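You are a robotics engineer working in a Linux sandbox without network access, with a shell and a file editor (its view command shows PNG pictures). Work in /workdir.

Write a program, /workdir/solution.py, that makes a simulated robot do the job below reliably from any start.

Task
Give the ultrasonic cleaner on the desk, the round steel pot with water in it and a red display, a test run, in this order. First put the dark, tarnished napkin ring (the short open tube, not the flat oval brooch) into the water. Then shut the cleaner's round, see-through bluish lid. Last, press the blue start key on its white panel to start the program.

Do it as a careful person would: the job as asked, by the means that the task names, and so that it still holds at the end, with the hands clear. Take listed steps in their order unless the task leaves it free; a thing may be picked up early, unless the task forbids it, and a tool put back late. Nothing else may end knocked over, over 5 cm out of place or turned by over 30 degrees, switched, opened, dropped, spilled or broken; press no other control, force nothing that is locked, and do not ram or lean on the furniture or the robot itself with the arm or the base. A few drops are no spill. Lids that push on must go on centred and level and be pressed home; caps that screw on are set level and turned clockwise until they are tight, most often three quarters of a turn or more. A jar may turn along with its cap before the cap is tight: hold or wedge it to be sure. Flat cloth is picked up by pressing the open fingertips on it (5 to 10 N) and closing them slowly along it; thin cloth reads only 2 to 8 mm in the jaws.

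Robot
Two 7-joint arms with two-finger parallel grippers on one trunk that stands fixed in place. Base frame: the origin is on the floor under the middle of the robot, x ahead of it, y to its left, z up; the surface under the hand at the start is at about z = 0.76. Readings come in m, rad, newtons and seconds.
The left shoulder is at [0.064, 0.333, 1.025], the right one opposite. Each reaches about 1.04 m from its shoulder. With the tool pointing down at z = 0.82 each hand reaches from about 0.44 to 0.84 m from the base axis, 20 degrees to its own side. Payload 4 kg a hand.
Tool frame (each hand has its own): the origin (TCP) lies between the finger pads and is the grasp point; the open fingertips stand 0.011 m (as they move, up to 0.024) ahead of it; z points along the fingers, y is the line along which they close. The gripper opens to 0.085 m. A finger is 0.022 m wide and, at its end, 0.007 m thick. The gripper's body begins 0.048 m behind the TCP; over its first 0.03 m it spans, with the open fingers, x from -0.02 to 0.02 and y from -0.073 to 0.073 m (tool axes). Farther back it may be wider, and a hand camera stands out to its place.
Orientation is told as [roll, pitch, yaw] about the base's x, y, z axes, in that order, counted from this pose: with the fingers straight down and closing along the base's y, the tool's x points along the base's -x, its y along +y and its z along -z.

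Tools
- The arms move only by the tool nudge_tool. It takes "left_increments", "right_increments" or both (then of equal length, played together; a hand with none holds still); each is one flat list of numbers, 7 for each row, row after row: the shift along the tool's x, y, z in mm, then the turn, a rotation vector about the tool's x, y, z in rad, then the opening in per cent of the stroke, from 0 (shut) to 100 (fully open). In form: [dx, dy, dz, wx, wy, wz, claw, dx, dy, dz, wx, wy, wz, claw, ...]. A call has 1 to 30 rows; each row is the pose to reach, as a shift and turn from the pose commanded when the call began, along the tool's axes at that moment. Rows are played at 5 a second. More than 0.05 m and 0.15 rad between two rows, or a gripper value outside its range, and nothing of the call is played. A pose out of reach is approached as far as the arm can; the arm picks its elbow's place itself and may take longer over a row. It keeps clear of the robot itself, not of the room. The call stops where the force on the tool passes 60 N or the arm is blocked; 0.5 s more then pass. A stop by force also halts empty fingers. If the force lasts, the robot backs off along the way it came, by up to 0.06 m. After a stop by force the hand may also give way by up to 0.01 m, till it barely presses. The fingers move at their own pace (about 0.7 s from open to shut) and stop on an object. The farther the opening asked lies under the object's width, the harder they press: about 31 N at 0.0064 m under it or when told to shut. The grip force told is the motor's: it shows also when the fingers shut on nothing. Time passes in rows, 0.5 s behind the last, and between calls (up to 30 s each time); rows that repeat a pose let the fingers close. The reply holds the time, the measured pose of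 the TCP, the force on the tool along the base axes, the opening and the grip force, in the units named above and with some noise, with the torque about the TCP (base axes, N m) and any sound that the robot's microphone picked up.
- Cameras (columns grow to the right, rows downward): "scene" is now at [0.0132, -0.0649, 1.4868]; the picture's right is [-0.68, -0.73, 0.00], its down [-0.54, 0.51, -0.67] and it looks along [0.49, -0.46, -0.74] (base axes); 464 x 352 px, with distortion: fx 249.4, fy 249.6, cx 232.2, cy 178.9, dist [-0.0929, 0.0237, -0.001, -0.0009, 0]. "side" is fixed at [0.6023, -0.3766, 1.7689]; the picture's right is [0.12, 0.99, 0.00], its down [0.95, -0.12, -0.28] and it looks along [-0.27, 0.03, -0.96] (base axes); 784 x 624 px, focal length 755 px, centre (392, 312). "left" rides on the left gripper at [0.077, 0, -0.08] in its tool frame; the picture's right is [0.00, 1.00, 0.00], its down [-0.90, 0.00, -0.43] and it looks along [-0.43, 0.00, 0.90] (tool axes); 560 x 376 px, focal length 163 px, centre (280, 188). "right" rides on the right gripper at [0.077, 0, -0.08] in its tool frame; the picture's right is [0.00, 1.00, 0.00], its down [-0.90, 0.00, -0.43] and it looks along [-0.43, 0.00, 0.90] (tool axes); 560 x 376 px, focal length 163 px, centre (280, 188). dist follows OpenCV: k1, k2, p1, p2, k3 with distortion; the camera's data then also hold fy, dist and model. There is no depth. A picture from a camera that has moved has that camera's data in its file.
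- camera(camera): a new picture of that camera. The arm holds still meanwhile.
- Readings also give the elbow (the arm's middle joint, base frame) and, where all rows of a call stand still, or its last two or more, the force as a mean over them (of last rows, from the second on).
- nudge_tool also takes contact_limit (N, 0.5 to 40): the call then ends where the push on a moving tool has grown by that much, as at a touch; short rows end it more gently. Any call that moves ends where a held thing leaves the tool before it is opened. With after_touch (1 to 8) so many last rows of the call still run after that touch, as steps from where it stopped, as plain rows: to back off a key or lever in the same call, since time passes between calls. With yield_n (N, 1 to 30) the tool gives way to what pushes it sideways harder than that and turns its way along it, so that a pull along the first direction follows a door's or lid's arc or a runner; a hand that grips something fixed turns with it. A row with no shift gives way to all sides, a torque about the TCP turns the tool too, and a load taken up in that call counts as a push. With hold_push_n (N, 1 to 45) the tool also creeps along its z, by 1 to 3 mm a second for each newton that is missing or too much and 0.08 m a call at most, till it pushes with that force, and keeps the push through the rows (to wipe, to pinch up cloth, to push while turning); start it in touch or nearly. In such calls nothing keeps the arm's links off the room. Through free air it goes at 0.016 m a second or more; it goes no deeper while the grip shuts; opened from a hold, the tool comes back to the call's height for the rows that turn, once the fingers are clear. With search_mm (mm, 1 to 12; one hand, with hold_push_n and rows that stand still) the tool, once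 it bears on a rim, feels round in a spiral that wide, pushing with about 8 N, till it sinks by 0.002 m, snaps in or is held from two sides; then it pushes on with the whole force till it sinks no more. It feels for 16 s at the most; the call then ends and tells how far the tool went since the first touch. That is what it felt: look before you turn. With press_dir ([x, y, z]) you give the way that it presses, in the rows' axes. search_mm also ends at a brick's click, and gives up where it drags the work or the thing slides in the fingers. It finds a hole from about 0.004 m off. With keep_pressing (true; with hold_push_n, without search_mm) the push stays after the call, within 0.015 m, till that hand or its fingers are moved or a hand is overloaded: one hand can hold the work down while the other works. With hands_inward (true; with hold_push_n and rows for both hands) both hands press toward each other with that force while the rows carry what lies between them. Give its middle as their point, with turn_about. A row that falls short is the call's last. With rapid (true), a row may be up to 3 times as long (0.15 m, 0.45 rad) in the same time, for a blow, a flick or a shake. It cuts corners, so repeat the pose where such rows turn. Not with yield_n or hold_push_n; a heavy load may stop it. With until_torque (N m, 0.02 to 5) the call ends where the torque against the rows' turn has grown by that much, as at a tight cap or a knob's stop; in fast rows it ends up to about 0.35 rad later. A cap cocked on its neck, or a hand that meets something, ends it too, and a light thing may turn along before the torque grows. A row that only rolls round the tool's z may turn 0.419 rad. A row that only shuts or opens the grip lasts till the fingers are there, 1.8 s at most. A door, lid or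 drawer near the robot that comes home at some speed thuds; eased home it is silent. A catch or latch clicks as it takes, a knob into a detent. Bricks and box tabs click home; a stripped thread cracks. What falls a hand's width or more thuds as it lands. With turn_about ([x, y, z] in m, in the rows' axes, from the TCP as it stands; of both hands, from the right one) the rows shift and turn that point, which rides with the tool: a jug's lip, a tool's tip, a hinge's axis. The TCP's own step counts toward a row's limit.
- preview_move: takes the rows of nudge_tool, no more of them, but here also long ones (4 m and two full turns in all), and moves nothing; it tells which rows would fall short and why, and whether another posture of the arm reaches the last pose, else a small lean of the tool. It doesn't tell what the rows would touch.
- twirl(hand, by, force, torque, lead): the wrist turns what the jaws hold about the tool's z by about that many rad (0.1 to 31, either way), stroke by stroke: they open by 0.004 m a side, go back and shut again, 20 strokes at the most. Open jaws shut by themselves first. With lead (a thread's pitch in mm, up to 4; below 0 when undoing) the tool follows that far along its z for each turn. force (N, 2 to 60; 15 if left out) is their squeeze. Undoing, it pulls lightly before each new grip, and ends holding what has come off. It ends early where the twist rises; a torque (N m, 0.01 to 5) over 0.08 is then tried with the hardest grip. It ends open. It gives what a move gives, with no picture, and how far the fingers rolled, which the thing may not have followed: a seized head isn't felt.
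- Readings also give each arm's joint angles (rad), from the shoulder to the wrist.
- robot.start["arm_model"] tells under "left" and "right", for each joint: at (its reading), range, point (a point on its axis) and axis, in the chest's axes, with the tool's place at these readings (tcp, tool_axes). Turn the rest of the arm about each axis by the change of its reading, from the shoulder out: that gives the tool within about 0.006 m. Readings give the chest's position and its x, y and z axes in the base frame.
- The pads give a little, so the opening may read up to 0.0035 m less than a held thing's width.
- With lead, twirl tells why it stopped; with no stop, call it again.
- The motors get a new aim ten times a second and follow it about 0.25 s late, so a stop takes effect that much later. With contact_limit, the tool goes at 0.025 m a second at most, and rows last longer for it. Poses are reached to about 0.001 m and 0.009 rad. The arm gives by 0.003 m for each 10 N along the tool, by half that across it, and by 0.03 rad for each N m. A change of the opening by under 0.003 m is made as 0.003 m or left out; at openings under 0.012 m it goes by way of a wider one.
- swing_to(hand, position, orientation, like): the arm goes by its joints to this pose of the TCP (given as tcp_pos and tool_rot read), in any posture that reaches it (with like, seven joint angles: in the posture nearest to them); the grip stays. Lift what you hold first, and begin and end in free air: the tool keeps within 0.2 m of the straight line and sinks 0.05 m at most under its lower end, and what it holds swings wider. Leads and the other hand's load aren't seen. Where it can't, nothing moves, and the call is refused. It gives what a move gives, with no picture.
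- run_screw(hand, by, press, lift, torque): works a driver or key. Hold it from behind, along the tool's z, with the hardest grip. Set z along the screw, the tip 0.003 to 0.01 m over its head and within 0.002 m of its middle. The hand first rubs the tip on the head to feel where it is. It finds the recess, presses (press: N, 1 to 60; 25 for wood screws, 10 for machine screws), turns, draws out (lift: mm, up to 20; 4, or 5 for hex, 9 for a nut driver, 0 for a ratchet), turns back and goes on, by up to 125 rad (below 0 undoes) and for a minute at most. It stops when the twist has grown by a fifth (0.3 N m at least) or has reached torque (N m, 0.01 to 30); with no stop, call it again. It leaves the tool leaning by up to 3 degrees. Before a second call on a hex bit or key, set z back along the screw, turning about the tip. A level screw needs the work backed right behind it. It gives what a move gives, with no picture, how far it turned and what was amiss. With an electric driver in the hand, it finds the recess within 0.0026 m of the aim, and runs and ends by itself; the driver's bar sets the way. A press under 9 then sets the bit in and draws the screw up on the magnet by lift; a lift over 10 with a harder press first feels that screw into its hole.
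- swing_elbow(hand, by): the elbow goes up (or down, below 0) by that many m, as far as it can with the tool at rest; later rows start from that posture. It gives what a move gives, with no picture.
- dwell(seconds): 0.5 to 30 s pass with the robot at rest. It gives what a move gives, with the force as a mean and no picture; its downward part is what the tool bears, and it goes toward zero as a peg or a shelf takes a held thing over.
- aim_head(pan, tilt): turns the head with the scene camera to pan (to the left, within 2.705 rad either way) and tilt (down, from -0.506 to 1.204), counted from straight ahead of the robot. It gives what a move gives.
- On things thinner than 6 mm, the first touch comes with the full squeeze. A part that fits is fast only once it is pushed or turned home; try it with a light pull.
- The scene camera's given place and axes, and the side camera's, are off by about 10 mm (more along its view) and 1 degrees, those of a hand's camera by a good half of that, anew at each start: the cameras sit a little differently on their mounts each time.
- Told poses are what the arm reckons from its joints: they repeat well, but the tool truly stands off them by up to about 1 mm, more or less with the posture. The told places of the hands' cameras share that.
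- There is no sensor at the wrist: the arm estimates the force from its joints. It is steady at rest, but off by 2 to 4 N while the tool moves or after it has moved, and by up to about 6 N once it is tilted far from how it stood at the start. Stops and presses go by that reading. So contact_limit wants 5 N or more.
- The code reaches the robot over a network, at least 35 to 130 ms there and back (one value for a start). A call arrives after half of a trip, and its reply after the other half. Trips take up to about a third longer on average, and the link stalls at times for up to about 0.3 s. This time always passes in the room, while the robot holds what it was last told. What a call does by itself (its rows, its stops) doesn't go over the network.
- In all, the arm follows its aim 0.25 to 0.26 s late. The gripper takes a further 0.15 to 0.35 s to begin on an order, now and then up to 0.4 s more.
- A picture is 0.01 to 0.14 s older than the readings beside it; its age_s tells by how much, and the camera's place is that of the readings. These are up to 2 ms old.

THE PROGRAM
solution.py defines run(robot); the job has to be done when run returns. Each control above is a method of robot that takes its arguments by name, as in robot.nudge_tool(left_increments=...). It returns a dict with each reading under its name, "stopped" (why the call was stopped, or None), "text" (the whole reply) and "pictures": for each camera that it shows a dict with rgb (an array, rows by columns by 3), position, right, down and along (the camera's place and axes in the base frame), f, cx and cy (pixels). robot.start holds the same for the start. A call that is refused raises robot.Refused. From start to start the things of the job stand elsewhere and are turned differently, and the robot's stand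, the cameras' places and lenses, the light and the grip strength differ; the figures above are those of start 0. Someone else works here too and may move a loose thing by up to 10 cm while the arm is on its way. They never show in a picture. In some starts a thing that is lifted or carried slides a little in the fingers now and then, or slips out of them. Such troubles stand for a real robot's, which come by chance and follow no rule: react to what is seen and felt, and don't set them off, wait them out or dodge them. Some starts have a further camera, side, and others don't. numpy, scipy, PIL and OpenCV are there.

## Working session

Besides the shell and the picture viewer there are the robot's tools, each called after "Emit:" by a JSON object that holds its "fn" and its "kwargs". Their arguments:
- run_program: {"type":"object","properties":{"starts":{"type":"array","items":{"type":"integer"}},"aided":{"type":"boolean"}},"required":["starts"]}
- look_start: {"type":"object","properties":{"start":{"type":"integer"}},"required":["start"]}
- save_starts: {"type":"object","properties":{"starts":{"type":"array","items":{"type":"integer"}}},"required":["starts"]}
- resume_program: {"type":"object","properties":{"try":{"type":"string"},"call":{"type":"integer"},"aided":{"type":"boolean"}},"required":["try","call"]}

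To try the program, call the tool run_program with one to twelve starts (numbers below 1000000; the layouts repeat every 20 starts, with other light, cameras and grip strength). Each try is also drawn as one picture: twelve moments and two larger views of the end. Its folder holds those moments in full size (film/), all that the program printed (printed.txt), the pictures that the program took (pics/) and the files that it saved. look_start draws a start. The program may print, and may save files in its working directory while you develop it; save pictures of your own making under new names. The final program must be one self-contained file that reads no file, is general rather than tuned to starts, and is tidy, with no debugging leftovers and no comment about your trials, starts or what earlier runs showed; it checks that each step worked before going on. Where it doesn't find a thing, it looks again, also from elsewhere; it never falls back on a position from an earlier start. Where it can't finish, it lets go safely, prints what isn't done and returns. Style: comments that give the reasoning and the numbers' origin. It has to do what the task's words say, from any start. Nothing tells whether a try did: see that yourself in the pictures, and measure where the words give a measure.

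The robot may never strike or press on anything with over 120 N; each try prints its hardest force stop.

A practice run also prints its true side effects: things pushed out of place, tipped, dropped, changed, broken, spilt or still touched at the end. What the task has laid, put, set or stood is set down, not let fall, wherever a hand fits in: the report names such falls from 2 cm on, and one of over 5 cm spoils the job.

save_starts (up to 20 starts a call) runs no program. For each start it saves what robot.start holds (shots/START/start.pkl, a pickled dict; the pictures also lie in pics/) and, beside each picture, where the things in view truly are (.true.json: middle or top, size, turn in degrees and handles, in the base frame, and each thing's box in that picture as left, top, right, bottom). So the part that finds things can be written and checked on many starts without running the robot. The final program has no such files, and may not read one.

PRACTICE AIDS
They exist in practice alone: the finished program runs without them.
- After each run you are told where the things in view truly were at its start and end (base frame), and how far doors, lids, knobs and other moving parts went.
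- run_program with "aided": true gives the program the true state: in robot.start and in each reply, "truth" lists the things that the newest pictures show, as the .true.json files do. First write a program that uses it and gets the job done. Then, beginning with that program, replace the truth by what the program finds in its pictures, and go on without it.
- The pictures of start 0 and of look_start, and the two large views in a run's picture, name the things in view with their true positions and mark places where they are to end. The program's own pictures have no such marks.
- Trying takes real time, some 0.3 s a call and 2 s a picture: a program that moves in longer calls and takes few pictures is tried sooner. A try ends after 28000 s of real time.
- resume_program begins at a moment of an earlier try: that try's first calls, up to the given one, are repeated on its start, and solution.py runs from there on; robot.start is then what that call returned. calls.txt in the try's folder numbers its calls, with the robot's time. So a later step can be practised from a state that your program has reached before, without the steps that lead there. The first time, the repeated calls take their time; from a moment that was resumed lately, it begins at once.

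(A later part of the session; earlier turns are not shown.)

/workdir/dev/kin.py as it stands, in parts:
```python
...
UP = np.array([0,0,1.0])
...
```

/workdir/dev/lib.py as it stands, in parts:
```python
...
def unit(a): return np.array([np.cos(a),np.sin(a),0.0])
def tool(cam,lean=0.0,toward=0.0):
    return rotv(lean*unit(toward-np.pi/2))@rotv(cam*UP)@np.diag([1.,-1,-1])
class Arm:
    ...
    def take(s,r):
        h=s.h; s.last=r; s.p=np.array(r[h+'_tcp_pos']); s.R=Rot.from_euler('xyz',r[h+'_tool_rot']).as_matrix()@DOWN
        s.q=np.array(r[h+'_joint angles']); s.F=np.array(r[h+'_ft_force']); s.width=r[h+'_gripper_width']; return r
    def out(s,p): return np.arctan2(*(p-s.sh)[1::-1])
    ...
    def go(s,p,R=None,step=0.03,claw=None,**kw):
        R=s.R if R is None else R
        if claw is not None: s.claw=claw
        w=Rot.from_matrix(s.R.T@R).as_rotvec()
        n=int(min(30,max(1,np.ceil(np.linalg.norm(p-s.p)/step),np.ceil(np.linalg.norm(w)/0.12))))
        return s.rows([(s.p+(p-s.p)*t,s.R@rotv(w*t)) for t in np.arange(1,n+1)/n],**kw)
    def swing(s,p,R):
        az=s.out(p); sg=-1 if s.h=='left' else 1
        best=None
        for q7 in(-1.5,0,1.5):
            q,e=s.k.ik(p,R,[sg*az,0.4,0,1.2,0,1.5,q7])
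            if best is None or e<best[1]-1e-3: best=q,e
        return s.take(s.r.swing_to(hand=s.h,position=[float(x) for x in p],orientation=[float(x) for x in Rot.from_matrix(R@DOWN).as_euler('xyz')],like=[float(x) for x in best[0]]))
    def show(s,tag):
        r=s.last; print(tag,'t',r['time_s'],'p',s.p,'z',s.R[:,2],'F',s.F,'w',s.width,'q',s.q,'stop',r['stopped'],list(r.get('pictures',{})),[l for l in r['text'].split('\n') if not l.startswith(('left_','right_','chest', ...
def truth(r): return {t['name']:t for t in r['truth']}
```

View /workdir/dev/m.png

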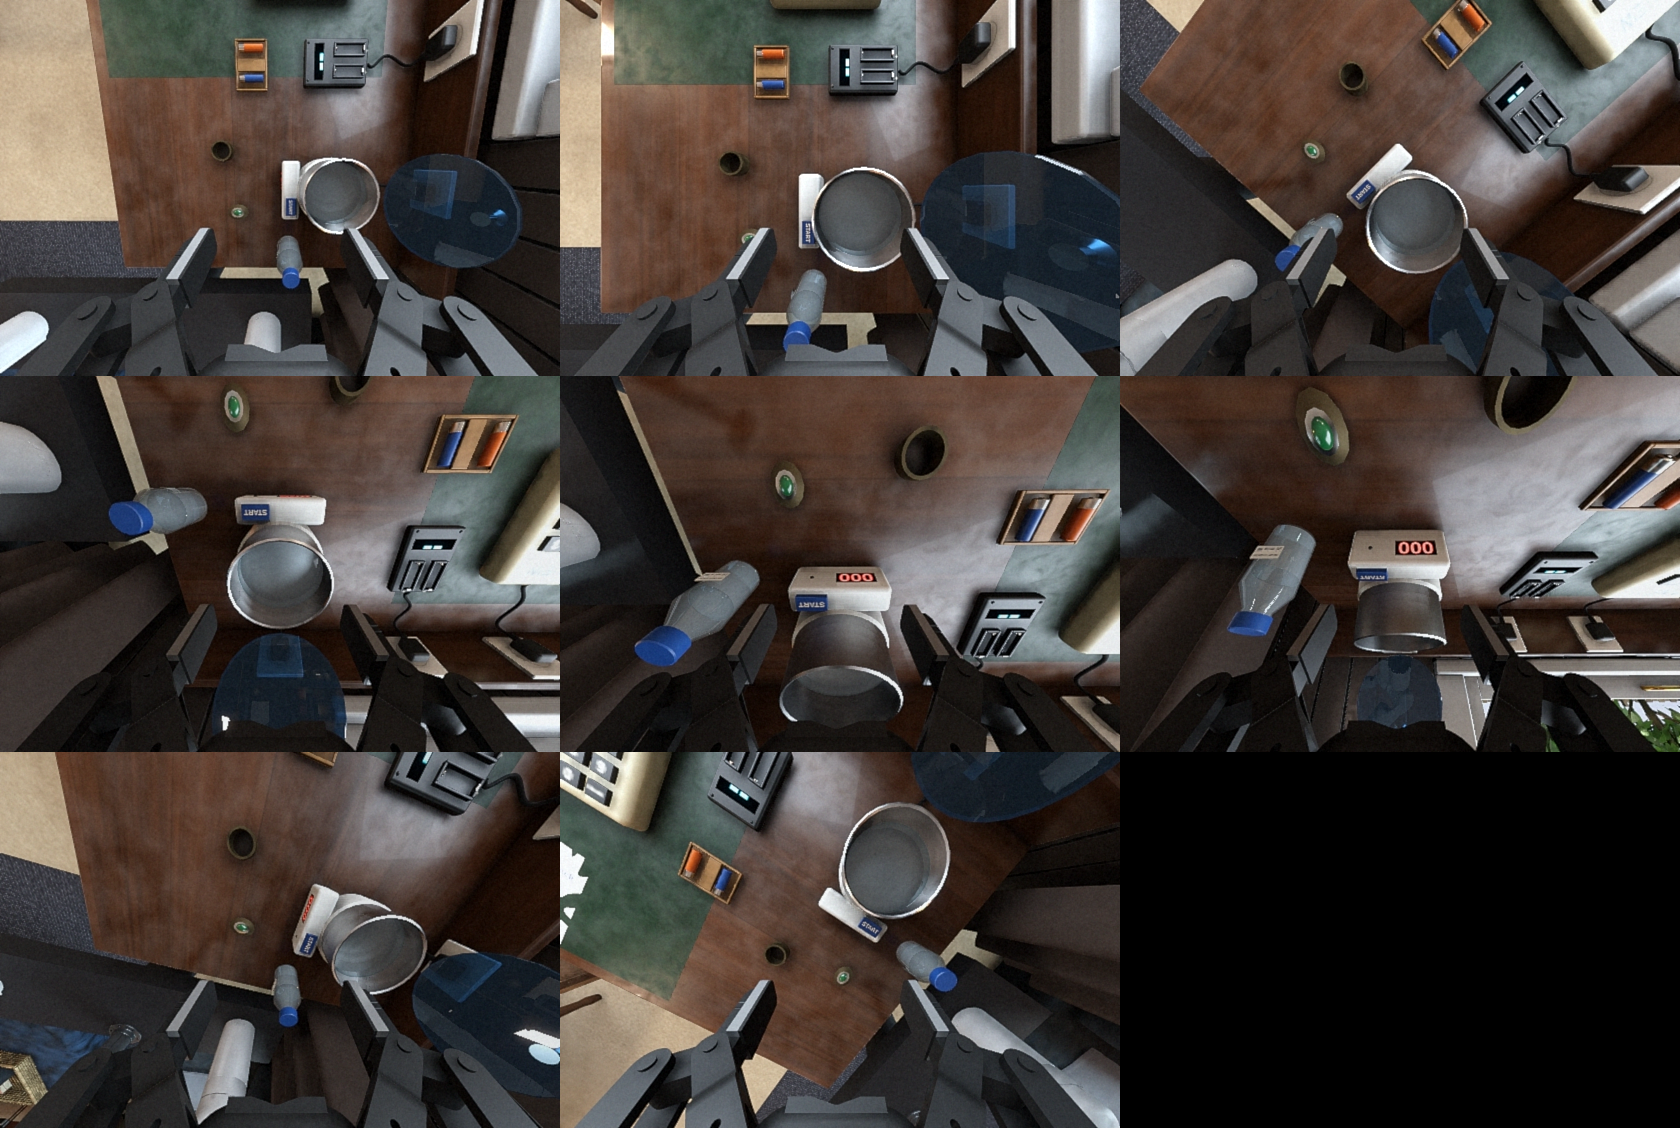

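View /workdir/runs/003_start0/film.png

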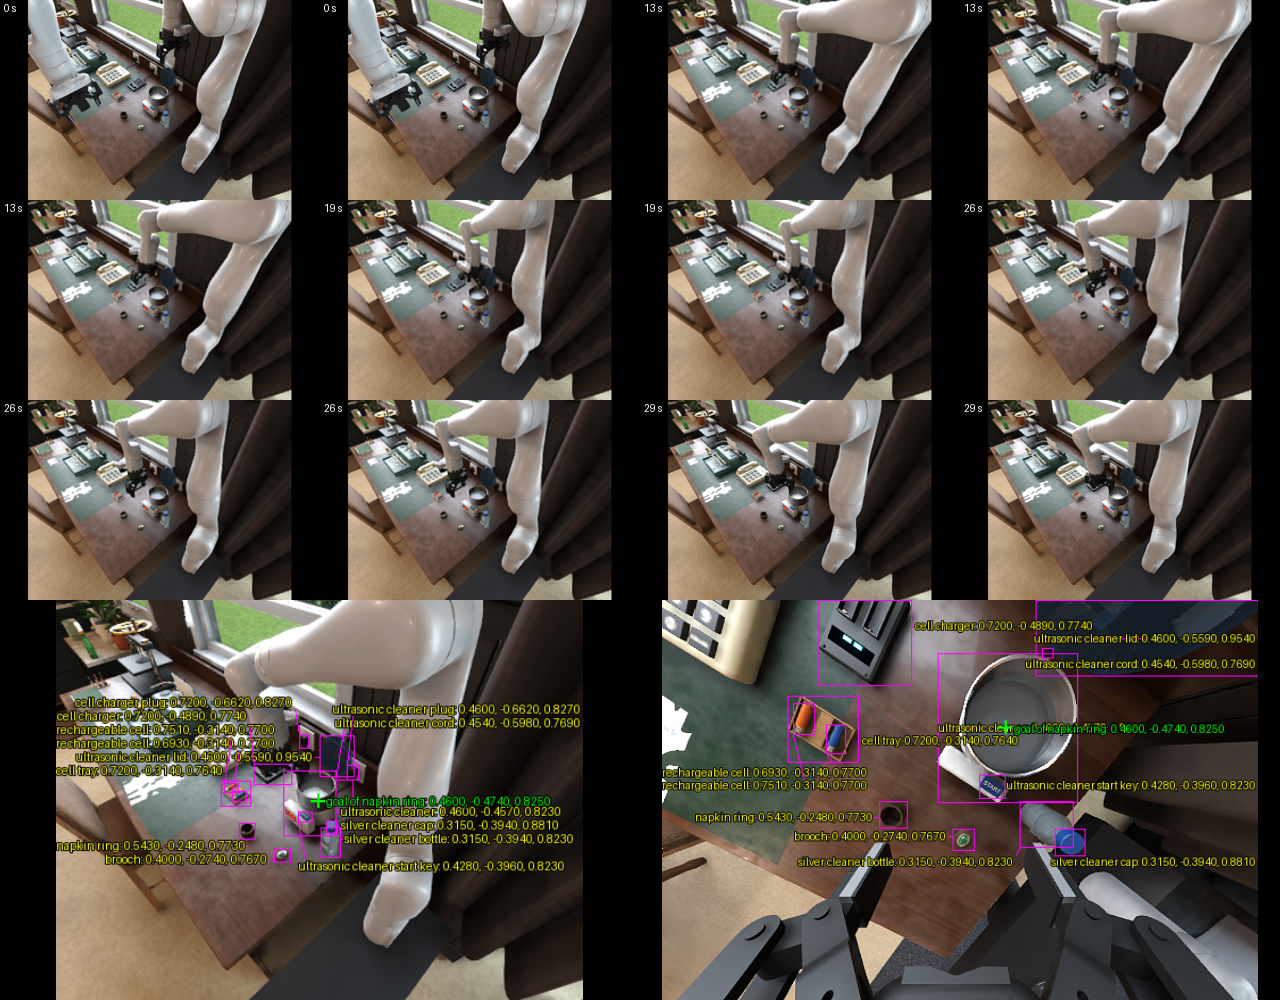

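```bash
cd /workdir; cat > dev/cal0.py <<'E'
import pickle,cv2,numpy as np,sys,time
from scipy.spatial.transform import Rotation as Rot
from scipy.optimize import least_squares
np.set_printoptions(precision=4,suppress=True,linewidth=200)
S=pickle.load(open(sys.argv[1],'rb'))
def cam(pic,m):
    A=np.array([pic['right'],pic['down'],pic['along']]).T
    U,_,V=np.linalg.svd(A); A=U@V
    return pic['position']+A@m[:3], A@Rot.from_rotvec(m[3:6]).as_matrix()
def proj(pic,m,X):
    o,A=cam(pic,m); d=(X-o)@A
    return d[...,:2]/d[...,2:]*pic['f']+[pic['cx'],pic['cy']]
def rays(pic,m,uv):
    o,A=cam(pic,m); d=np.c_[(uv-[pic['cx'],pic['cy']])/pic['f'],np.ones(len(uv))]@A.T
    return o,d/np.linalg.norm(d,axis=1)[:,None]
if __name__=='__main__':
  res=0.0015; z0=0.77; c=np.array([0.55,-0.38]); n=500
  gx,gy=np.meshgrid((np.arange(n)-n/2)*res+c[0],(np.arange(n)-n/2)*res+c[1]); G=np.dstack([gx,gy,gx*0+z0])
  sift=cv2.SIFT_create(contrastThreshold=0.015); F=[]; m0=np.zeros(6)
  for s in S:
    uv=proj(s['pic'],m0,G).astype('f4'); im=cv2.remap(cv2.cvtColor(s['pic']['rgb'],cv2.COLOR_RGB2GRAY),uv,None,cv2.INTER_CUBIC)
    ok=(uv[...,0]>4)&(uv[...,0]<555)&(uv[...,1]>4)&(uv[...,1]<215)
    k,d=sift.detectAndCompute(im,ok.astype('u1')); P=np.array([q.pt for q in k]); 
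    X=np.c_[(P-n/2)*res+c,np.full(len(P),z0)]
    F.append((X,proj(s['pic'],m0,X),d)); print(len(k),end=' ')
  M=[]
  for i in range(len(S)):
    for j in range(i):
        D=np.linalg.norm(F[i][0][:,None]-F[j][0][None],axis=2)<0.04
        mm=cv2.BFMatcher().knnMatch(F[i][2],F[j][2],2)
        g=[(a.queryIdx,a.trainIdx) for a,b in mm if a.distance<0.75*b.distance and D[a.queryIdx,a.trainIdx]]
        if g: g=np.array(g); M.append((i,j,F[i][1][g[:,0]],F[j][1][g[:,1]]))
  print([len(m[2]) for m in M])
  def resid(m,M):
    r=[]
    for i,j,a,b in M:
        o1,d1=rays(S[i]['pic'],m,a);o2,d2=rays(S[j]['pic'],m,b); t=o2-o1
        e=np.cross(d1,d2)@t
        r.append(163*e/np.sqrt((np.cross(d1,t)**2).sum(1)+(np.cross(d2,t)**2).sum(1)))
    return np.concatenate(r)
  for sub in [range(8),[0,1,2,7],[0,2,6,7],[3,4,6,7],[1,2,3,7]]:
    MM=[x for x in M if x[0] in sub and x[1] in sub]
    m=m0
    for sc in(2,0.4):
        o=least_squares(resid,m,loss='cauchy',f_scale=sc,args=(MM,),x_scale=0.01); m=o.x
    print(sub,m,np.median(abs(resid(m0,MM))),np.median(abs(o.fun)),len(o.fun))
    if len(sub)==8: np.save('dev/m0.npy',m)
E
python3 dev/cal0.py runs/003_start0/shots.pkl
```

```text
739 710 738 550 278 456 456 676 [95, 105, 90, 33, 22, 57, 3, 1, 4, 11, 3, 3, 4, 6, 34, 19, 8, 17, 15, 9, 3, 57, 46, 80, 54, 13, 6, 13]
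range(0, 8) [ 0.0018 -0.0029  0.0053  0.002  -0.0031 -0.0008] 0.5544633797268347 0.20572616745150174 811
[0, 1, 2, 7] [ 0.0005 -0.0036  0.0073  0.0007  0.0002 -0.0022] 0.5293597922850443 0.19034231707996954 473
[0, 2, 6, 7] [ 0.0004 -0.0033  0.0052  0.0004  0.0016 -0.0067] 0.5477023890338543 0.18709498048804044 291
[3, 4, 6, 7] [ 0.0014 -0.0017  0.0011  0.0017 -0.0032  0.0008] 0.6549995194920138 0.23801156465256995 115
[1, 2, 3, 7] [ 0.0016 -0.0037  0.0053 -0.0006 -0.0032  0.0016] 0.6485730215864332 0.18755150551067767 349
```

```bash
cd /workdir; cat > dev/ov0.py <<'E'
import sys; sys.argv=['','runs/003_start0/shots.pkl']
exec(open('dev/cal0.py').read().split("if __name__")[0])
m=np.load('dev/m0.npy')
def ortho(s,c,z,w,n=400):
    g=(np.arange(n)-n/2+.5)*w/n
    gx,gy=np.meshgrid(c[0]+g,c[1]-g); uv=proj(s['pic'],m,np.dstack([gx,gy,gx*0+z])).astype('f4')-0.5*0
    im=cv2.remap(s['pic']['rgb'][...,::-1].copy(),uv,None,cv2.INTER_CUBIC)
    for k in range(-8,9):
        u=int(n/2+k*0.01*n/w); 
        if 0<=u<n:
            cv2.line(im,(u,0),(u,6),(0,255,255)); cv2.line(im,(0,u),(6,u),(0,255,255))
    cv2.drawMarker(im,(n//2,n//2),(0,0,255),0,10)
    return im
rows=[]
r=[ortho(S[i],(0.46,-0.474),0.885,0.16) for i in(1,2,3,7)]
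for im in r: cv2.circle(im,(200,200),int(0.06/0.16*400),(0,255,0))
rows.append(np.hstack(r))
rows.append(np.hstack([ortho(S[i],(0.46,-0.396),0.824,0.16) for i in(1,3,4,7)]))
r=[ortho(S[i],(0.543,-0.248),0.785,0.08) for i in(1,4,6,7)]
for im in r: cv2.circle(im,(200,200),int(0.022/0.08*400),(0,255,0))
rows.append(np.hstack(r))
cv2.imwrite('dev/m.png',np.vstack(rows))
E
python3 dev/ov0.py
```

```text
(no output)
```

View /workdir/dev/m.png

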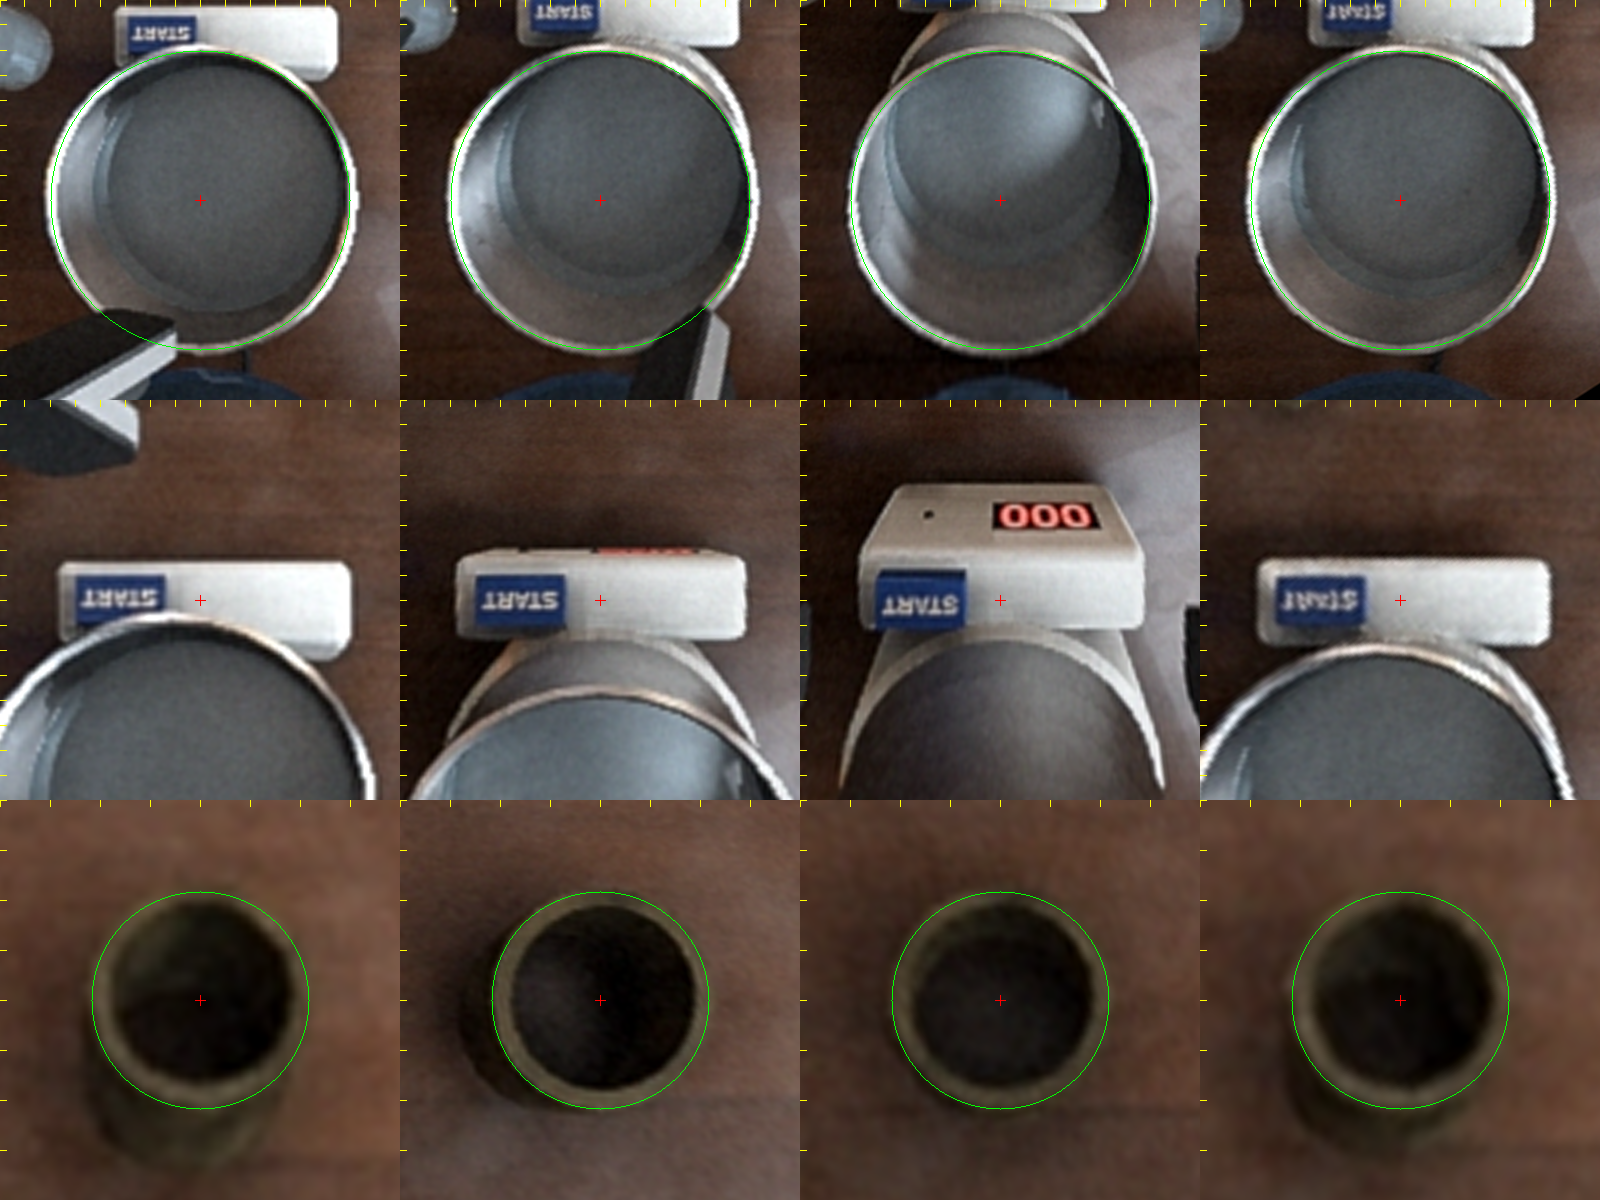

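```bash
cd /workdir; cat > dev/e2.py <<'E'
def run(robot):
    T=truth(robot.start)
    c=np.array(T['ultrasonic bath']['top']); fa=np.radians(T['ultrasonic bath']['yaw']-90); f=unit(fa); s=np.cross(UP,f)
    ring=np.array(T['napkin ring']['centre'])
    L=Arm(robot,'left'); R=Arm(robot,'right')
    p=np.array([0.35,0.40,1.15]); L.swing(p,tool(L.out(p)-2.0))
    A=R; shots=[]
    def shot(cam=None):
        r=robot.camera(camera=cam or A.h); shots.append(dict(p=A.p,R=A.R,pic=r['pictures'][cam or A.h],truth=r.get('truth')))
        T=truth(r); print('   ring',T.get('napkin ring',{}).get('centre'),T.get('napkin ring',{}).get('tilt'),'lid',T.get('ultrasonic cleaner lid',{}).get('now'))
    def at(p,z): return np.array([p[0],p[1],z])
    A.swing(at(ring,1.0),tool(fa-0.3)); A.go(at(ring,0.83),claw=80); shot()
    A.go(at(ring,0.79),step=0.01); A.go(A.p,claw=40); A.show('grip'); print(A.last['right_grip_force']); shot()
    A.go(at(ring,0.95)); A.show('lift'); shot()
    A.go(at(c,0.95),tool(fa)); A.go(at(c,0.875)); shot()
    A.go(at(c,0.84),contact_limit=6,step=0.003); A.show('set'); shot()
    A.go(A.p,claw=60); A.show('open'); shot()
    A.go(at(c,1.06)); shot()
    piv=at(c-0.066*f,0.888)
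    def lid(a,r,n): a=np.radians(a); return piv+r*(f*np.cos(a)+UP*np.sin(a))+n*(UP*np.cos(a)-f*np.sin(a))
    A.go(A.p,claw=0)
    p=lid(105,0.11,0.03)+0.03*s+0.022*UP
    A.go(at(p,1.06)); A.go(p); A.show('behind'); shot()
    for a in(100,95,90,85,80,70,60):
        A.go(lid(a,0.11,0.013)+0.03*s+0.022*UP,step=0.004,contact_limit=20); A.show('push %d'%a); shot()
    robot.dwell(seconds=2); shot()
    pickle.dump(shots,open('shots.pkl','wb'))
E
sed -i "s/'chest','head','time'/'chest','head','time','right joints','left joints'/; s/,list(r.get('pictures',{}))//" dev/lib.py
cat dev/kin.py dev/lib.py dev/e2.py > solution.py
```

```text
(no output)
```

Emit:
{"fn": "run_program", "kwargs": {"starts": [0], "aided": true}}

```text
start 0: the program ran to its end; ended at 56 s after 38 calls; force stops 0; side effects: none; picture: runs/004_start0/film.png
truly, at the start (base frame, m): napkin ring middle [0.543, -0.248, 0.773], turned -71.0 degrees; ultrasonic bath top [0.46, -0.474, 0.825], turned -180.0 degrees; ultrasonic cleaner lid middle [0.46, -0.559, 0.954], turned to 105.0 degrees (shut 0.0, open 105.0); ultrasonic cleaner start key middle [0.428, -0.396, 0.823], slid to -0.0 (shut 0.0, open 0.003); silver cleaner cap middle [0.315, -0.394, 0.881], turned -180.0 degrees; silver cleaner bottle middle [0.315, -0.394, 0.823], turned -180.0 degrees; ultrasonic cleaner middle [0.46, -0.457, 0.823], turned -180.0 degrees; ultrasonic cleaner plug middle [0.46, -0.662, 0.827], turned -180.0 degrees; ultrasonic cleaner cord middle [0.454, -0.598, 0.769]; brooch middle [0.4, -0.274, 0.767], turned 90.0 degrees
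truly, at the end (base frame, m): napkin ring middle [0.459, -0.474, 0.838], turned -54.0 degrees; ultrasonic bath top [0.46, -0.474, 0.825], turned 180.0 degrees; ultrasonic cleaner lid middle [0.46, -0.472, 0.89], turned to -0.0 degrees (shut 0.0, open 105.0); ultrasonic cleaner start key middle [0.428, -0.396, 0.823], slid to -0.0 (shut 0.0, open 0.003); silver cleaner cap middle [0.315, -0.394, 0.881], turned -180.0 degrees; ultrasonic cleaner middle [0.46, -0.458, 0.823], turned 180.0 degrees; ultrasonic cleaner plug middle [0.46, -0.662, 0.827], turned -180.0 degrees; silver cleaner bottle middle [0.315, -0.394, 0.823], turned -180.0 degrees; ultrasonic cleaner cord middle [0.454, -0.599, 0.769]; brooch middle [0.4, -0.274, 0.767], turned 90.0 degrees; cell charger middle [0.72, -0.489, 0.774], turned -180.0 degrees; cell charger plug middle [0.72, -0.662, 0.827], turned -180.0 degrees; cell charger cord middle [0.726, -0.612, 0.769]; rechargeable cell middle [0.693, -0.314, 0.77], turned -180.0 degrees; cell tray middle [0.72, -0.314, 0.764], turned -180.0 degrees; rechargeable cell middle [0.751, -0.314, 0.77], turned -180.0 degrees
truly, parts that move: ultrasonic cleaner lid turns from 0 (shut) to 105 (open) degrees: 105 at the start, -0 to 105 on the way, -0 at the end; ultrasonic cleaner start key slides from 0 (shut) to 3 (open) mm: -0 at the start, -0 to -0 on the way, -0 at the end; telephone key erase slides from 0 (shut) to 3 (open) mm: -0 at the start, -0 to -0 on the way, -0 at the end; telephone key nine slides from 0 (shut) to 3 (open) mm: -0 at the start, -0 to -0 on the way, -0 at the end; telephone key six slides from 0 (shut) to 3 (open) mm: -0 at the start, -0 to -0 on the way, -0 at the end; desk right side top drawer slides from 0 (shut) to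 449 (open) mm: 0 at the start, 0 to 0 on the way, 0 at the end
 -0.249, 0.933] 0 lid 105.0
   ring [0.46, -0.474, 0.858] 1 lid 105.0
set t 28.9 p [ 0.4596 -0.4737  0.8548] z [-0.007 -0.    -1.   ] F [ 0.  -1.3  0.8] w 0.0437 q [-0.691  0.579 -0.501  1.841  0.372  0.82   1.573] stop stopped in row 9 (right hand): the force on the tool changed by as much as was asked; the commanded pose now lies on the row's line, as far along as the tool got ["stopped in row 9 (right hand): the force on the tool changed by as much as was asked; the commanded pose now lies on the row's line, as far along as the tool got"]
   ring [0.459, -0.474, 0.838] 0 lid 105.0
open t 34.7 p [ 0.4602 -0.4742  0.8562] z [-0.     0.003 -1.   ] F [-0.3 -0.5  2.3] w 0.0464 q [-0.7    0.576 -0.506  1.843  0.367  0.815  1.58 ] stop None []
   ring [0.459, -0.474, 0.838] 0 lid 105.0
   ring [0.459, -0.474, 0.838] 0 lid 105.0
behind t 41.6 p [ 0.4301 -0.5964  1.0085] z [-0.002  0.004 -1.   ] F [ 0.9 -0.1  0.6] w 0.0 q [-0.972  0.438 -0.52   1.484  0.22   1.283  2.002] stop None []
   ring [0.459, -0.474, 0.838] 0 lid 105.0
push 100 t 43.9 p [ 0.4299 -0.5722  1.0162] z [-0.002  0.003 -1.   ] F [ 1.2 -2.1 -1.4] w 0.0 q [-0.946  0.4   -0.532  1.513  0.206  1.288  1.965] stop None []
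   ring [0.459, -0.474, 0.838] 0 lid 98.2
push 95 t 45.2 p [ 0.4299 -0.5629  1.0184] z [-0.002  0.003 -1.   ] F [-0.2 -3.2 -1.3] w 0.0 q [-0.937  0.387 -0.536  1.527  0.199  1.288  1.951] stop None []
   ring [0.459, -0.474, 0.838] 0 lid 93.9
push 90 t 46.6 p [ 0.4302 -0.5531  1.0208] z [-0.002  0.003 -1.   ] F [ 1.  -2.2 -1. ] w 0.0 q [-0.925  0.375 -0.541  1.538  0.194  1.288  1.934] stop None []
   ring [0.459, -0.474, 0.838] 0 lid 89.4
push 85 t 48.0 p [ 0.4297 -0.543   1.0202] z [-0.002  0.003 -1.   ] F [ 0.  -2.3 -1.3] w 0.0 q [-0.913  0.361 -0.545  1.557  0.19   1.279  1.916] stop None []
   ring [0.459, -0.474, 0.838] 0 lid 84.0
push 80 t 49.4 p [ 0.4302 -0.5335  1.0204] z [-0.002  0.003 -1.   ] F [-0.6 -3.3 -1.7] w 0.0 q [-0.901  0.353 -0.548  1.569  0.187  1.278  1.897] stop None []
   ring [0.459, -0.474, 0.838] 0 lid 79.0
push 70 t 51.2 p [ 0.4302 -0.5144  1.0183] z [-0.002  0.003 -1.   ] F [ 0.  -2.3 -0.4] w 0.0 q [-0.874  0.333 -0.557  1.604  0.18   1.26   1.861] stop None []
   ring [0.459, -0.474, 0.838] 0 lid 69.2
push 60 t 53.0 p [ 0.4304 -0.4965  1.0115] z [-0.002  0.003 -1.   ] F [-0.7 -1.4  0.6] w 0.0 q [-0.846  0.323 -0.564  1.641  0.178  1.232  1.82 ] stop None ['heard: thud']
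   ring [0.459, -0.474, 0.838] 0 lid -0.0
   ring [0.459, -0.474, 0.838] 0 lid -0.0
```

```bash
cd /workdir; head -9 runs/004_start0/printed.txt | cut -c1-200; cat > dev/sm.py <<'E'
import pickle,cv2,numpy as np,sys
S=pickle.load(open(sys.argv[1]+'/shots.pkl','rb'))
ids=list(map(int,sys.argv[2:])) or range(len(S))
ims=[S[i]['pic']['rgb'][...,::-1].copy() for i in ids]
for i,im in zip(ids,ims): cv2.putText(im,str(i),(5,20),0,0.7,(0,255,255),2)
ims=[cv2.resize(im,(560,376)) for im in ims]
while len(ims)%3: ims.append(ims[0]*0)
cv2.imwrite('dev/m.png',np.vstack([np.hstack(ims[k:k+3]) for k in range(0,len(ims),3)]))
E
python3 dev/sm.py runs/004_start0 0 1 2 4 5 6 7 13 15
```

```text
   ring [0.543, -0.248, 0.773] 0 lid 105.0
grip t 20.6 p [ 0.5429 -0.2473  0.7899] z [ 0.0032 -0.0031 -1.    ] F [-1.3 -0.5 -0.6] w 0.0437 q [-0.075  0.782 -0.389  1.677  0.403  0.761  0.761] stop None []
25.5
   ring [0.543, -0.248, 0.773] 0 lid 105.0
lift t 22.6 p [ 0.5431 -0.2491  0.9507] z [ 0.0032 -0.0031 -1.    ] F [ 0.2 -0.5 -1.6] w 0.0437 q [-0.152  0.565 -0.513  1.485  0.293  1.166  0.859] stop None []
   ring [0.543, -0.249, 0.933] 0 lid 105.0
   ring [0.46, -0.474, 0.858] 1 lid 105.0
set t 28.9 p [ 0.4596 -0.4737  0.8548] z [-0.007 -0.    -1.   ] F [ 0.  -1.3  0.8] w 0.0437 q [-0.691  0.579 -0.501  1.841  0.372  0.82   1.573] stop stopped in row 9 (right hand): the force on the to
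   ring [0.459, -0.474, 0.838] 0 lid 105.0
```

View /workdir/dev/m.png

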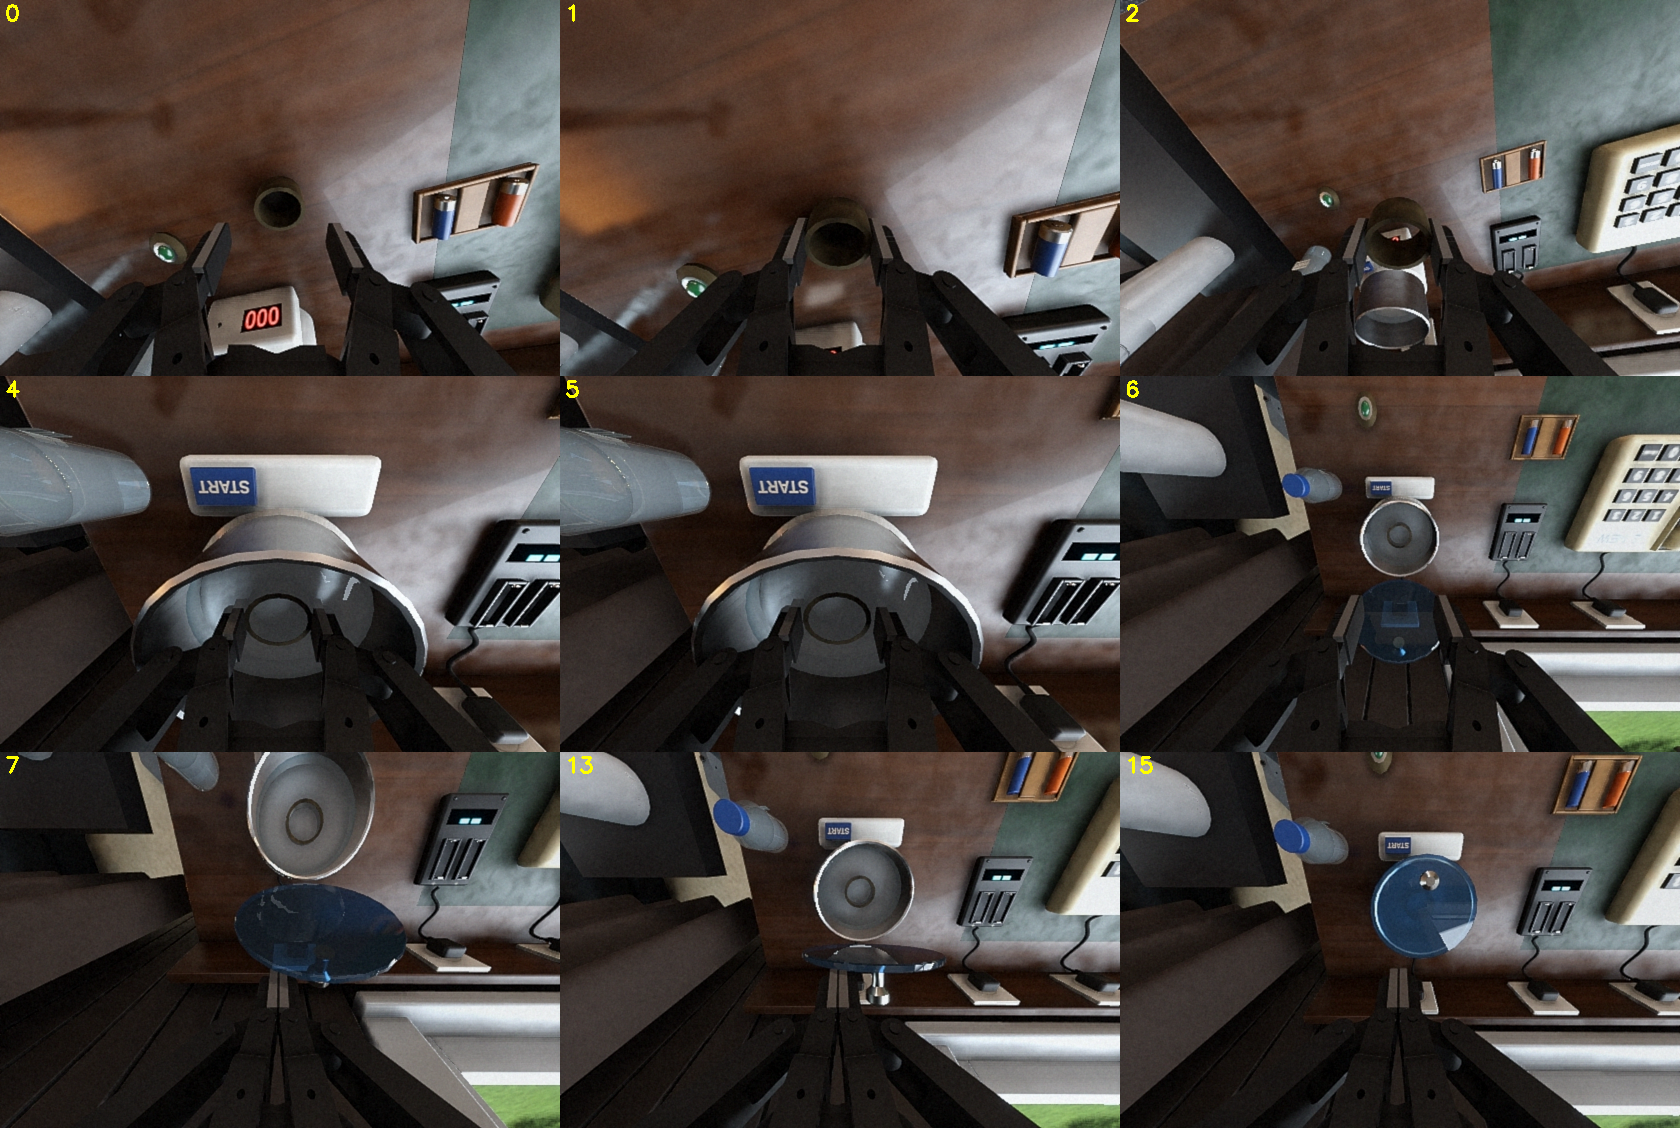

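```bash
cd /workdir; cat > dev/e3.py <<'E'
def run(robot):
    T=truth(robot.start)
    c=np.array(T['ultrasonic bath']['top']); fa=np.radians(T['ultrasonic bath']['yaw']-90); f=unit(fa); s=np.cross(UP,f)
    L=Arm(robot,'left'); R=Arm(robot,'right')
    p=np.array([0.35,0.40,1.15]); L.swing(p,tool(L.out(p)-2.0))
    A=R; shots=[]
    def shot(cam=None):
        r=robot.camera(camera=cam or A.h); shots.append(dict(p=A.p,R=A.R,pic=r['pictures'][cam or A.h],truth=r.get('truth')))
        T=truth(r); print('   lid',T.get('ultrasonic cleaner lid',{}).get('now'),T.get('ultrasonic cleaner start key',{}).get('now'),T.get('ultrasonic bath',{}).get('top'))
    def at(p,z): return np.array([p[0],p[1],z])
    piv=at(c-0.066*f,0.888)
    def pose(a,phi):
        al=np.radians(5+25*(105-a)/105); a=np.radians(a); r=f*np.cos(a)+UP*np.sin(a); n=UP*np.cos(a)-f*np.sin(a)
        e=np.cos(phi)*r+np.sin(phi)*s; b=np.pi/2-a-al
        z=-(np.cos(b)*e+np.sin(b)*n); x=np.sin(b)*e-np.cos(b)*n
        k=piv+0.1066*r+0.028*n
        return k-0.014*z,np.array([x,np.cross(z,x),z]).T
    for phi in np.radians(np.arange(0,60,3)):
        d=max(np.linalg.norm(p-0.3095*Rr[:,2]-A.sh) for p,Rr in (pose(a,phi) for a in range(105,-1,-5)))
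        if d<0.715: break
    print('phi',np.degrees(phi),d)
    p,Rr=pose(105,phi)
    A.swing(at(c+0.1*f+0.15*s,1.1),Rr); A.show('sw'); shot()
    A.go(p-0.06*Rr[:,2],Rr,claw=45); A.show('pre'); shot(); shot('side')
    A.go(p,Rr,step=0.006,contact_limit=8); A.show('at'); shot()
    A.go(p,Rr,claw=10); A.show('grip'); print(A.last['right_grip_force']); shot()
    for a0,a1 in((105,80),(80,50),(50,20),(20,2),(2,0)):
        A.rows([pose(a,phi) for a in np.linspace(a0,a1,11)[1:]]); A.show('arc %d'%a1); shot()
    A.go(A.p,claw=45); A.show('open'); A.go(A.p-0.08*A.R[:,2]); shot()
    key=at(c+0.078*f+0.032*s,0.826); Rr=tool(fa,0.3,fa+np.pi)
    A.go(key+UP*0.16-0.05*Rr[:,2],Rr,claw=0); A.go(key-0.05*Rr[:,2],Rr); A.show('over key'); shot()
    A.go(key-0.024*Rr[:,2]+0.012*UP,Rr)
    for lim in(6,12):
        A.go(A.p-0.02*UP,step=0.002,contact_limit=lim); A.show('press'); shot()
        A.go(key-0.024*Rr[:,2]+0.012*UP,Rr); A.show('up'); shot()
        A.take(robot.dwell(seconds=1)); A.show('dwell'); shot()
    A.go(key+0.06*f+0.1*UP,Rr); A.show('away'); shot()
    pickle.dump(shots,open('shots.pkl','wb'))
E
sed -i "s/'stop',r\['stopped'\],/'stop',(r['stopped'] or '')[:80],/; s/'chest','head','time'/'stopped','chest','head','time'/; s/,'z',s.R\[:,2\]//; s/,'q',s.q,/,'q',s.q.round(1),/" dev/lib.py
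cat dev/kin.py dev/lib.py dev/e3.py > solution.py
```

```text
(no output)
```

Emit:
{"fn": "run_program", "kwargs": {"starts": [15], "aided": true}}

```text
start 15: the program ran to its end; ended at 56 s after 41 calls; force stops 0; side effects: none; picture: runs/005_start15/film.png
truly, at the start (base frame, m): napkin ring middle [0.702, 0.333, 0.773], turned -139.0 degrees; ultrasonic bath top [0.767, -0.045, 0.825], turned -135.0 degrees; ultrasonic cleaner lid middle [0.827, -0.105, 0.954], turned to 105.0 degrees (shut 0.0, open 105.0); ultrasonic cleaner start key middle [0.689, -0.013, 0.823], slid to -0.0 (shut 0.0, open 0.003); silver cleaner cap middle [0.607, -0.091, 0.881], turned -135.0 degrees; silver cleaner bottle middle [0.607, -0.091, 0.823], turned -135.0 degrees
truly, at the end (base frame, m): napkin ring middle [0.702, 0.333, 0.773], turned -139.0 degrees; ultrasonic bath top [0.766, -0.043, 0.825], turned -133.0 degrees; ultrasonic cleaner lid middle [0.764, -0.042, 0.89], turned to -0.0 degrees (shut 0.0, open 105.0); ultrasonic cleaner start key middle [0.687, -0.013, 0.823], slid to -0.0 (shut 0.0, open 0.003); silver cleaner cap middle [0.607, -0.091, 0.881], turned -135.0 degrees; silver cleaner bottle middle [0.607, -0.091, 0.823], turned -135.0 degrees; brooch middle [0.583, 0.054, 0.767], turned 135.0 degrees; ultrasonic cleaner middle [0.754, -0.032, 0.823], turned -133.0 degrees; rechargeable cell middle [0.818, 0.232, 0.77], turned -135.0 degrees; ultrasonic cleaner plug middle [0.9, -0.178, 0.827], turned -135.0 degrees; cell tray middle [0.837, 0.252, 0.764], turned -135.0 degrees; rechargeable cell middle [0.859, 0.273, 0.77], turned -135.0 degrees; cell charger middle [0.961, 0.128, 0.774], turned -135.0 degrees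; desk right side top drawer middle [0.629, 0.121, 0.553], slid to 0.0 (shut 0.0, open 0.449); cell charger cord middle [1.052, 0.045, 0.769]; cell charger plug middle [1.083, 0.006, 0.827], turned -135.0 degrees
truly, parts that move: ultrasonic cleaner lid turns from 0 (shut) to 105 (open) degrees: 105 at the start, 0 to 105 on the way, -0 at the end; ultrasonic cleaner start key slides from 0 (shut) to 3 (open) mm: -0 at the start, -0 to 2.2 on the way, -0 at the end; desk right side top drawer slides from 0 (shut) to 449 (open) mm: 0 at the start, 0 to 0 on the way, 0 at the end
9959] F [ 0.7 -0.2  0.1] w 0.0175 q [ 0.1  1.  -0.3  0.5  0.1  1.1  2. ] stop  []
39.0
   lid 104.8 -0.0 [0.767, -0.045, 0.825]
arc 80 t 26.1 p [ 0.8138 -0.1012  1.0095] F [ 2.2 -1.7 -2.5] w 0.0175 q [ 0.1  0.9 -0.3  0.8  0.2  0.9  2. ] stop  []
   lid 79.7 -0.0 [0.767, -0.045, 0.825]
arc 50 t 28.8 p [ 0.7738 -0.0616  0.999 ] F [ 3.3 -4.  -2.8] w 0.0175 q [ 0.2  0.8 -0.3  1.   0.3  0.8  2.1] stop  []
   lid 49.8 -0.0 [0.767, -0.046, 0.825]
arc 20 t 31.5 p [ 0.7437 -0.0282  0.965 ] F [ 4.2 -3.1 -0.9] w 0.0175 q [ 0.4  0.8 -0.2  1.   0.5  0.9  2.1] stop  []
   lid 21.2 -0.0 [0.766, -0.043, 0.825]
arc 2 t 34.2 p [ 0.7322 -0.0155  0.9331] F [ 3.1 -2.2  0.9] w 0.0175 q [ 0.5  0.9 -0.1  1.   0.6  1.   2. ] stop  []
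   lid 2.7 -0.0 [0.766, -0.043, 0.825]
arc 0 t 36.8 p [ 0.7314 -0.0143  0.9285] F [ 4.1 -1.6  1.8] w 0.0175 q [ 0.5  0.9 -0.1  0.9  0.6  1.   2. ] stop  ['heard: thud']
   lid 0.0 -0.0 [0.766, -0.043, 0.825]
open t 38.3 p [ 0.7293 -0.013   0.9264] F [-1.5 -0.9  1. ] w 0.0389 q [ 0.5  0.9 -0.1  0.9  0.6  1.   2. ] stop  []
   lid -0.0 -0.0 [0.766, -0.043, 0.825]
over key t 43.5 p [ 0.6789 -0.0021  0.8737] F [-2.5 -0.5 -0.3] w 0.0 q [ 0.6  1.1 -0.1  0.7  0.4  1.4  1.6] stop  []
   lid -0.0 -0.0 [0.766, -0.043, 0.825]
press t 46.8 p [ 0.684  -0.0072  0.8512] F [-0.4 -1.3  2. ] w 0.0 q [ 0.6  1.1 -0.1  0.7  0.4  1.3  1.6] stop stopped in row 8 (right hand): the force on the tool changed by as much as was a ['heard: click']
   lid -0.0 0.0012 [0.766, -0.043, 0.825]
up t 47.8 p [ 0.6838 -0.0073  0.8605] F [ 0.  -1.9 -0.8] w 0.0 q [ 0.6  1.1 -0.1  0.7  0.4  1.3  1.6] stop  []
   lid -0.0 -0.0 [0.766, -0.043, 0.825]
dwell t 49.5 p [ 0.6839 -0.0072  0.8608] F [ 0.  -1.9 -0.9] w 0.0 q [ 0.6  1.1 -0.1  0.7  0.4  1.3  1.6] stop  []
   lid -0.0 -0.0 [0.766, -0.043, 0.825]
press t 52.3 p [ 0.6846 -0.0075  0.8502] F [-2.3 -2.   2.3] w 0.0 q [ 0.6  1.1 -0.1  0.7  0.4  1.3  1.6] stop stopped in row 11 (right hand): the force on the tool changed by as much as was  ['heard: click']
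   lid -0.0 0.0022 [0.766, -0.043, 0.825]
up t 53.2 p [ 0.6832 -0.0075  0.8604] F [-2.   0.6 -3.4] w 0.0 q [ 0.6  1.1 -0.1  0.7  0.4  1.3  1.6] stop  []
   lid -0.0 -0.0 [0.766, -0.043, 0.825]
dwell t 54.9 p [ 0.6836 -0.0077  0.8605] F [-2.   0.8 -3.3] w 0.0 q [ 0.6  1.1 -0.1  0.7  0.4  1.3  1.6] stop  []
   lid -0.0 -0.0 [0.766, -0.043, 0.825]
away t 56.1 p [0.647  0.0293 0.9259] F [-1.7 -0.1  0.1] w 0.0 q [ 0.6  1.  -0.1  0.6  0.4  1.5  1.6] stop  []
   lid -0.0 -0.0 [0.766, -0.043, 0.825]
```

```bash
cd /workdir; head -9 runs/005_start15/printed.txt | cut -c1-200; python3 dev/sm.py runs/005_start15 0 2 4 7 11 12 14 17 18
```

```text
phi 29.999999999999996 0.7105792737659096
sw t 16.5 p [ 0.5904 -0.0804  1.1001] F [-1.3  2.  -2.8] w 0.0852 q [ 0.1  0.3 -0.4  1.4  0.1  0.9  1.7] stop  []
   lid 105.0 -0.0 [0.767, -0.045, 0.825]
pre t 19.0 p [ 0.8215 -0.1477  1.0487] F [-1.6 -2.2 -0.2] w 0.0389 q [ 0.1  0.9 -0.4  0.6  0.1  1.2  2. ] stop  []
   lid 105.0 -0.0 [0.767, -0.045, 0.825]
   lid 105.0 -0.0 [0.767, -0.045, 0.825]
at t 22.1 p [ 0.8467 -0.1332  0.9955] F [-0.2  0.   0.2] w 0.0389 q [ 0.1  1.  -0.3  0.5  0.1  1.1  2. ] stop  []
   lid 104.7 -0.0 [0.767, -0.045, 0.825]
grip t 23.5 p [ 0.8464 -0.1339  0.9959] F [ 0.7 -0.2  0.1] w 0.0175 q [ 0.1  1.  -0.3  0.5  0.1  1.1  2. ] stop  []
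```

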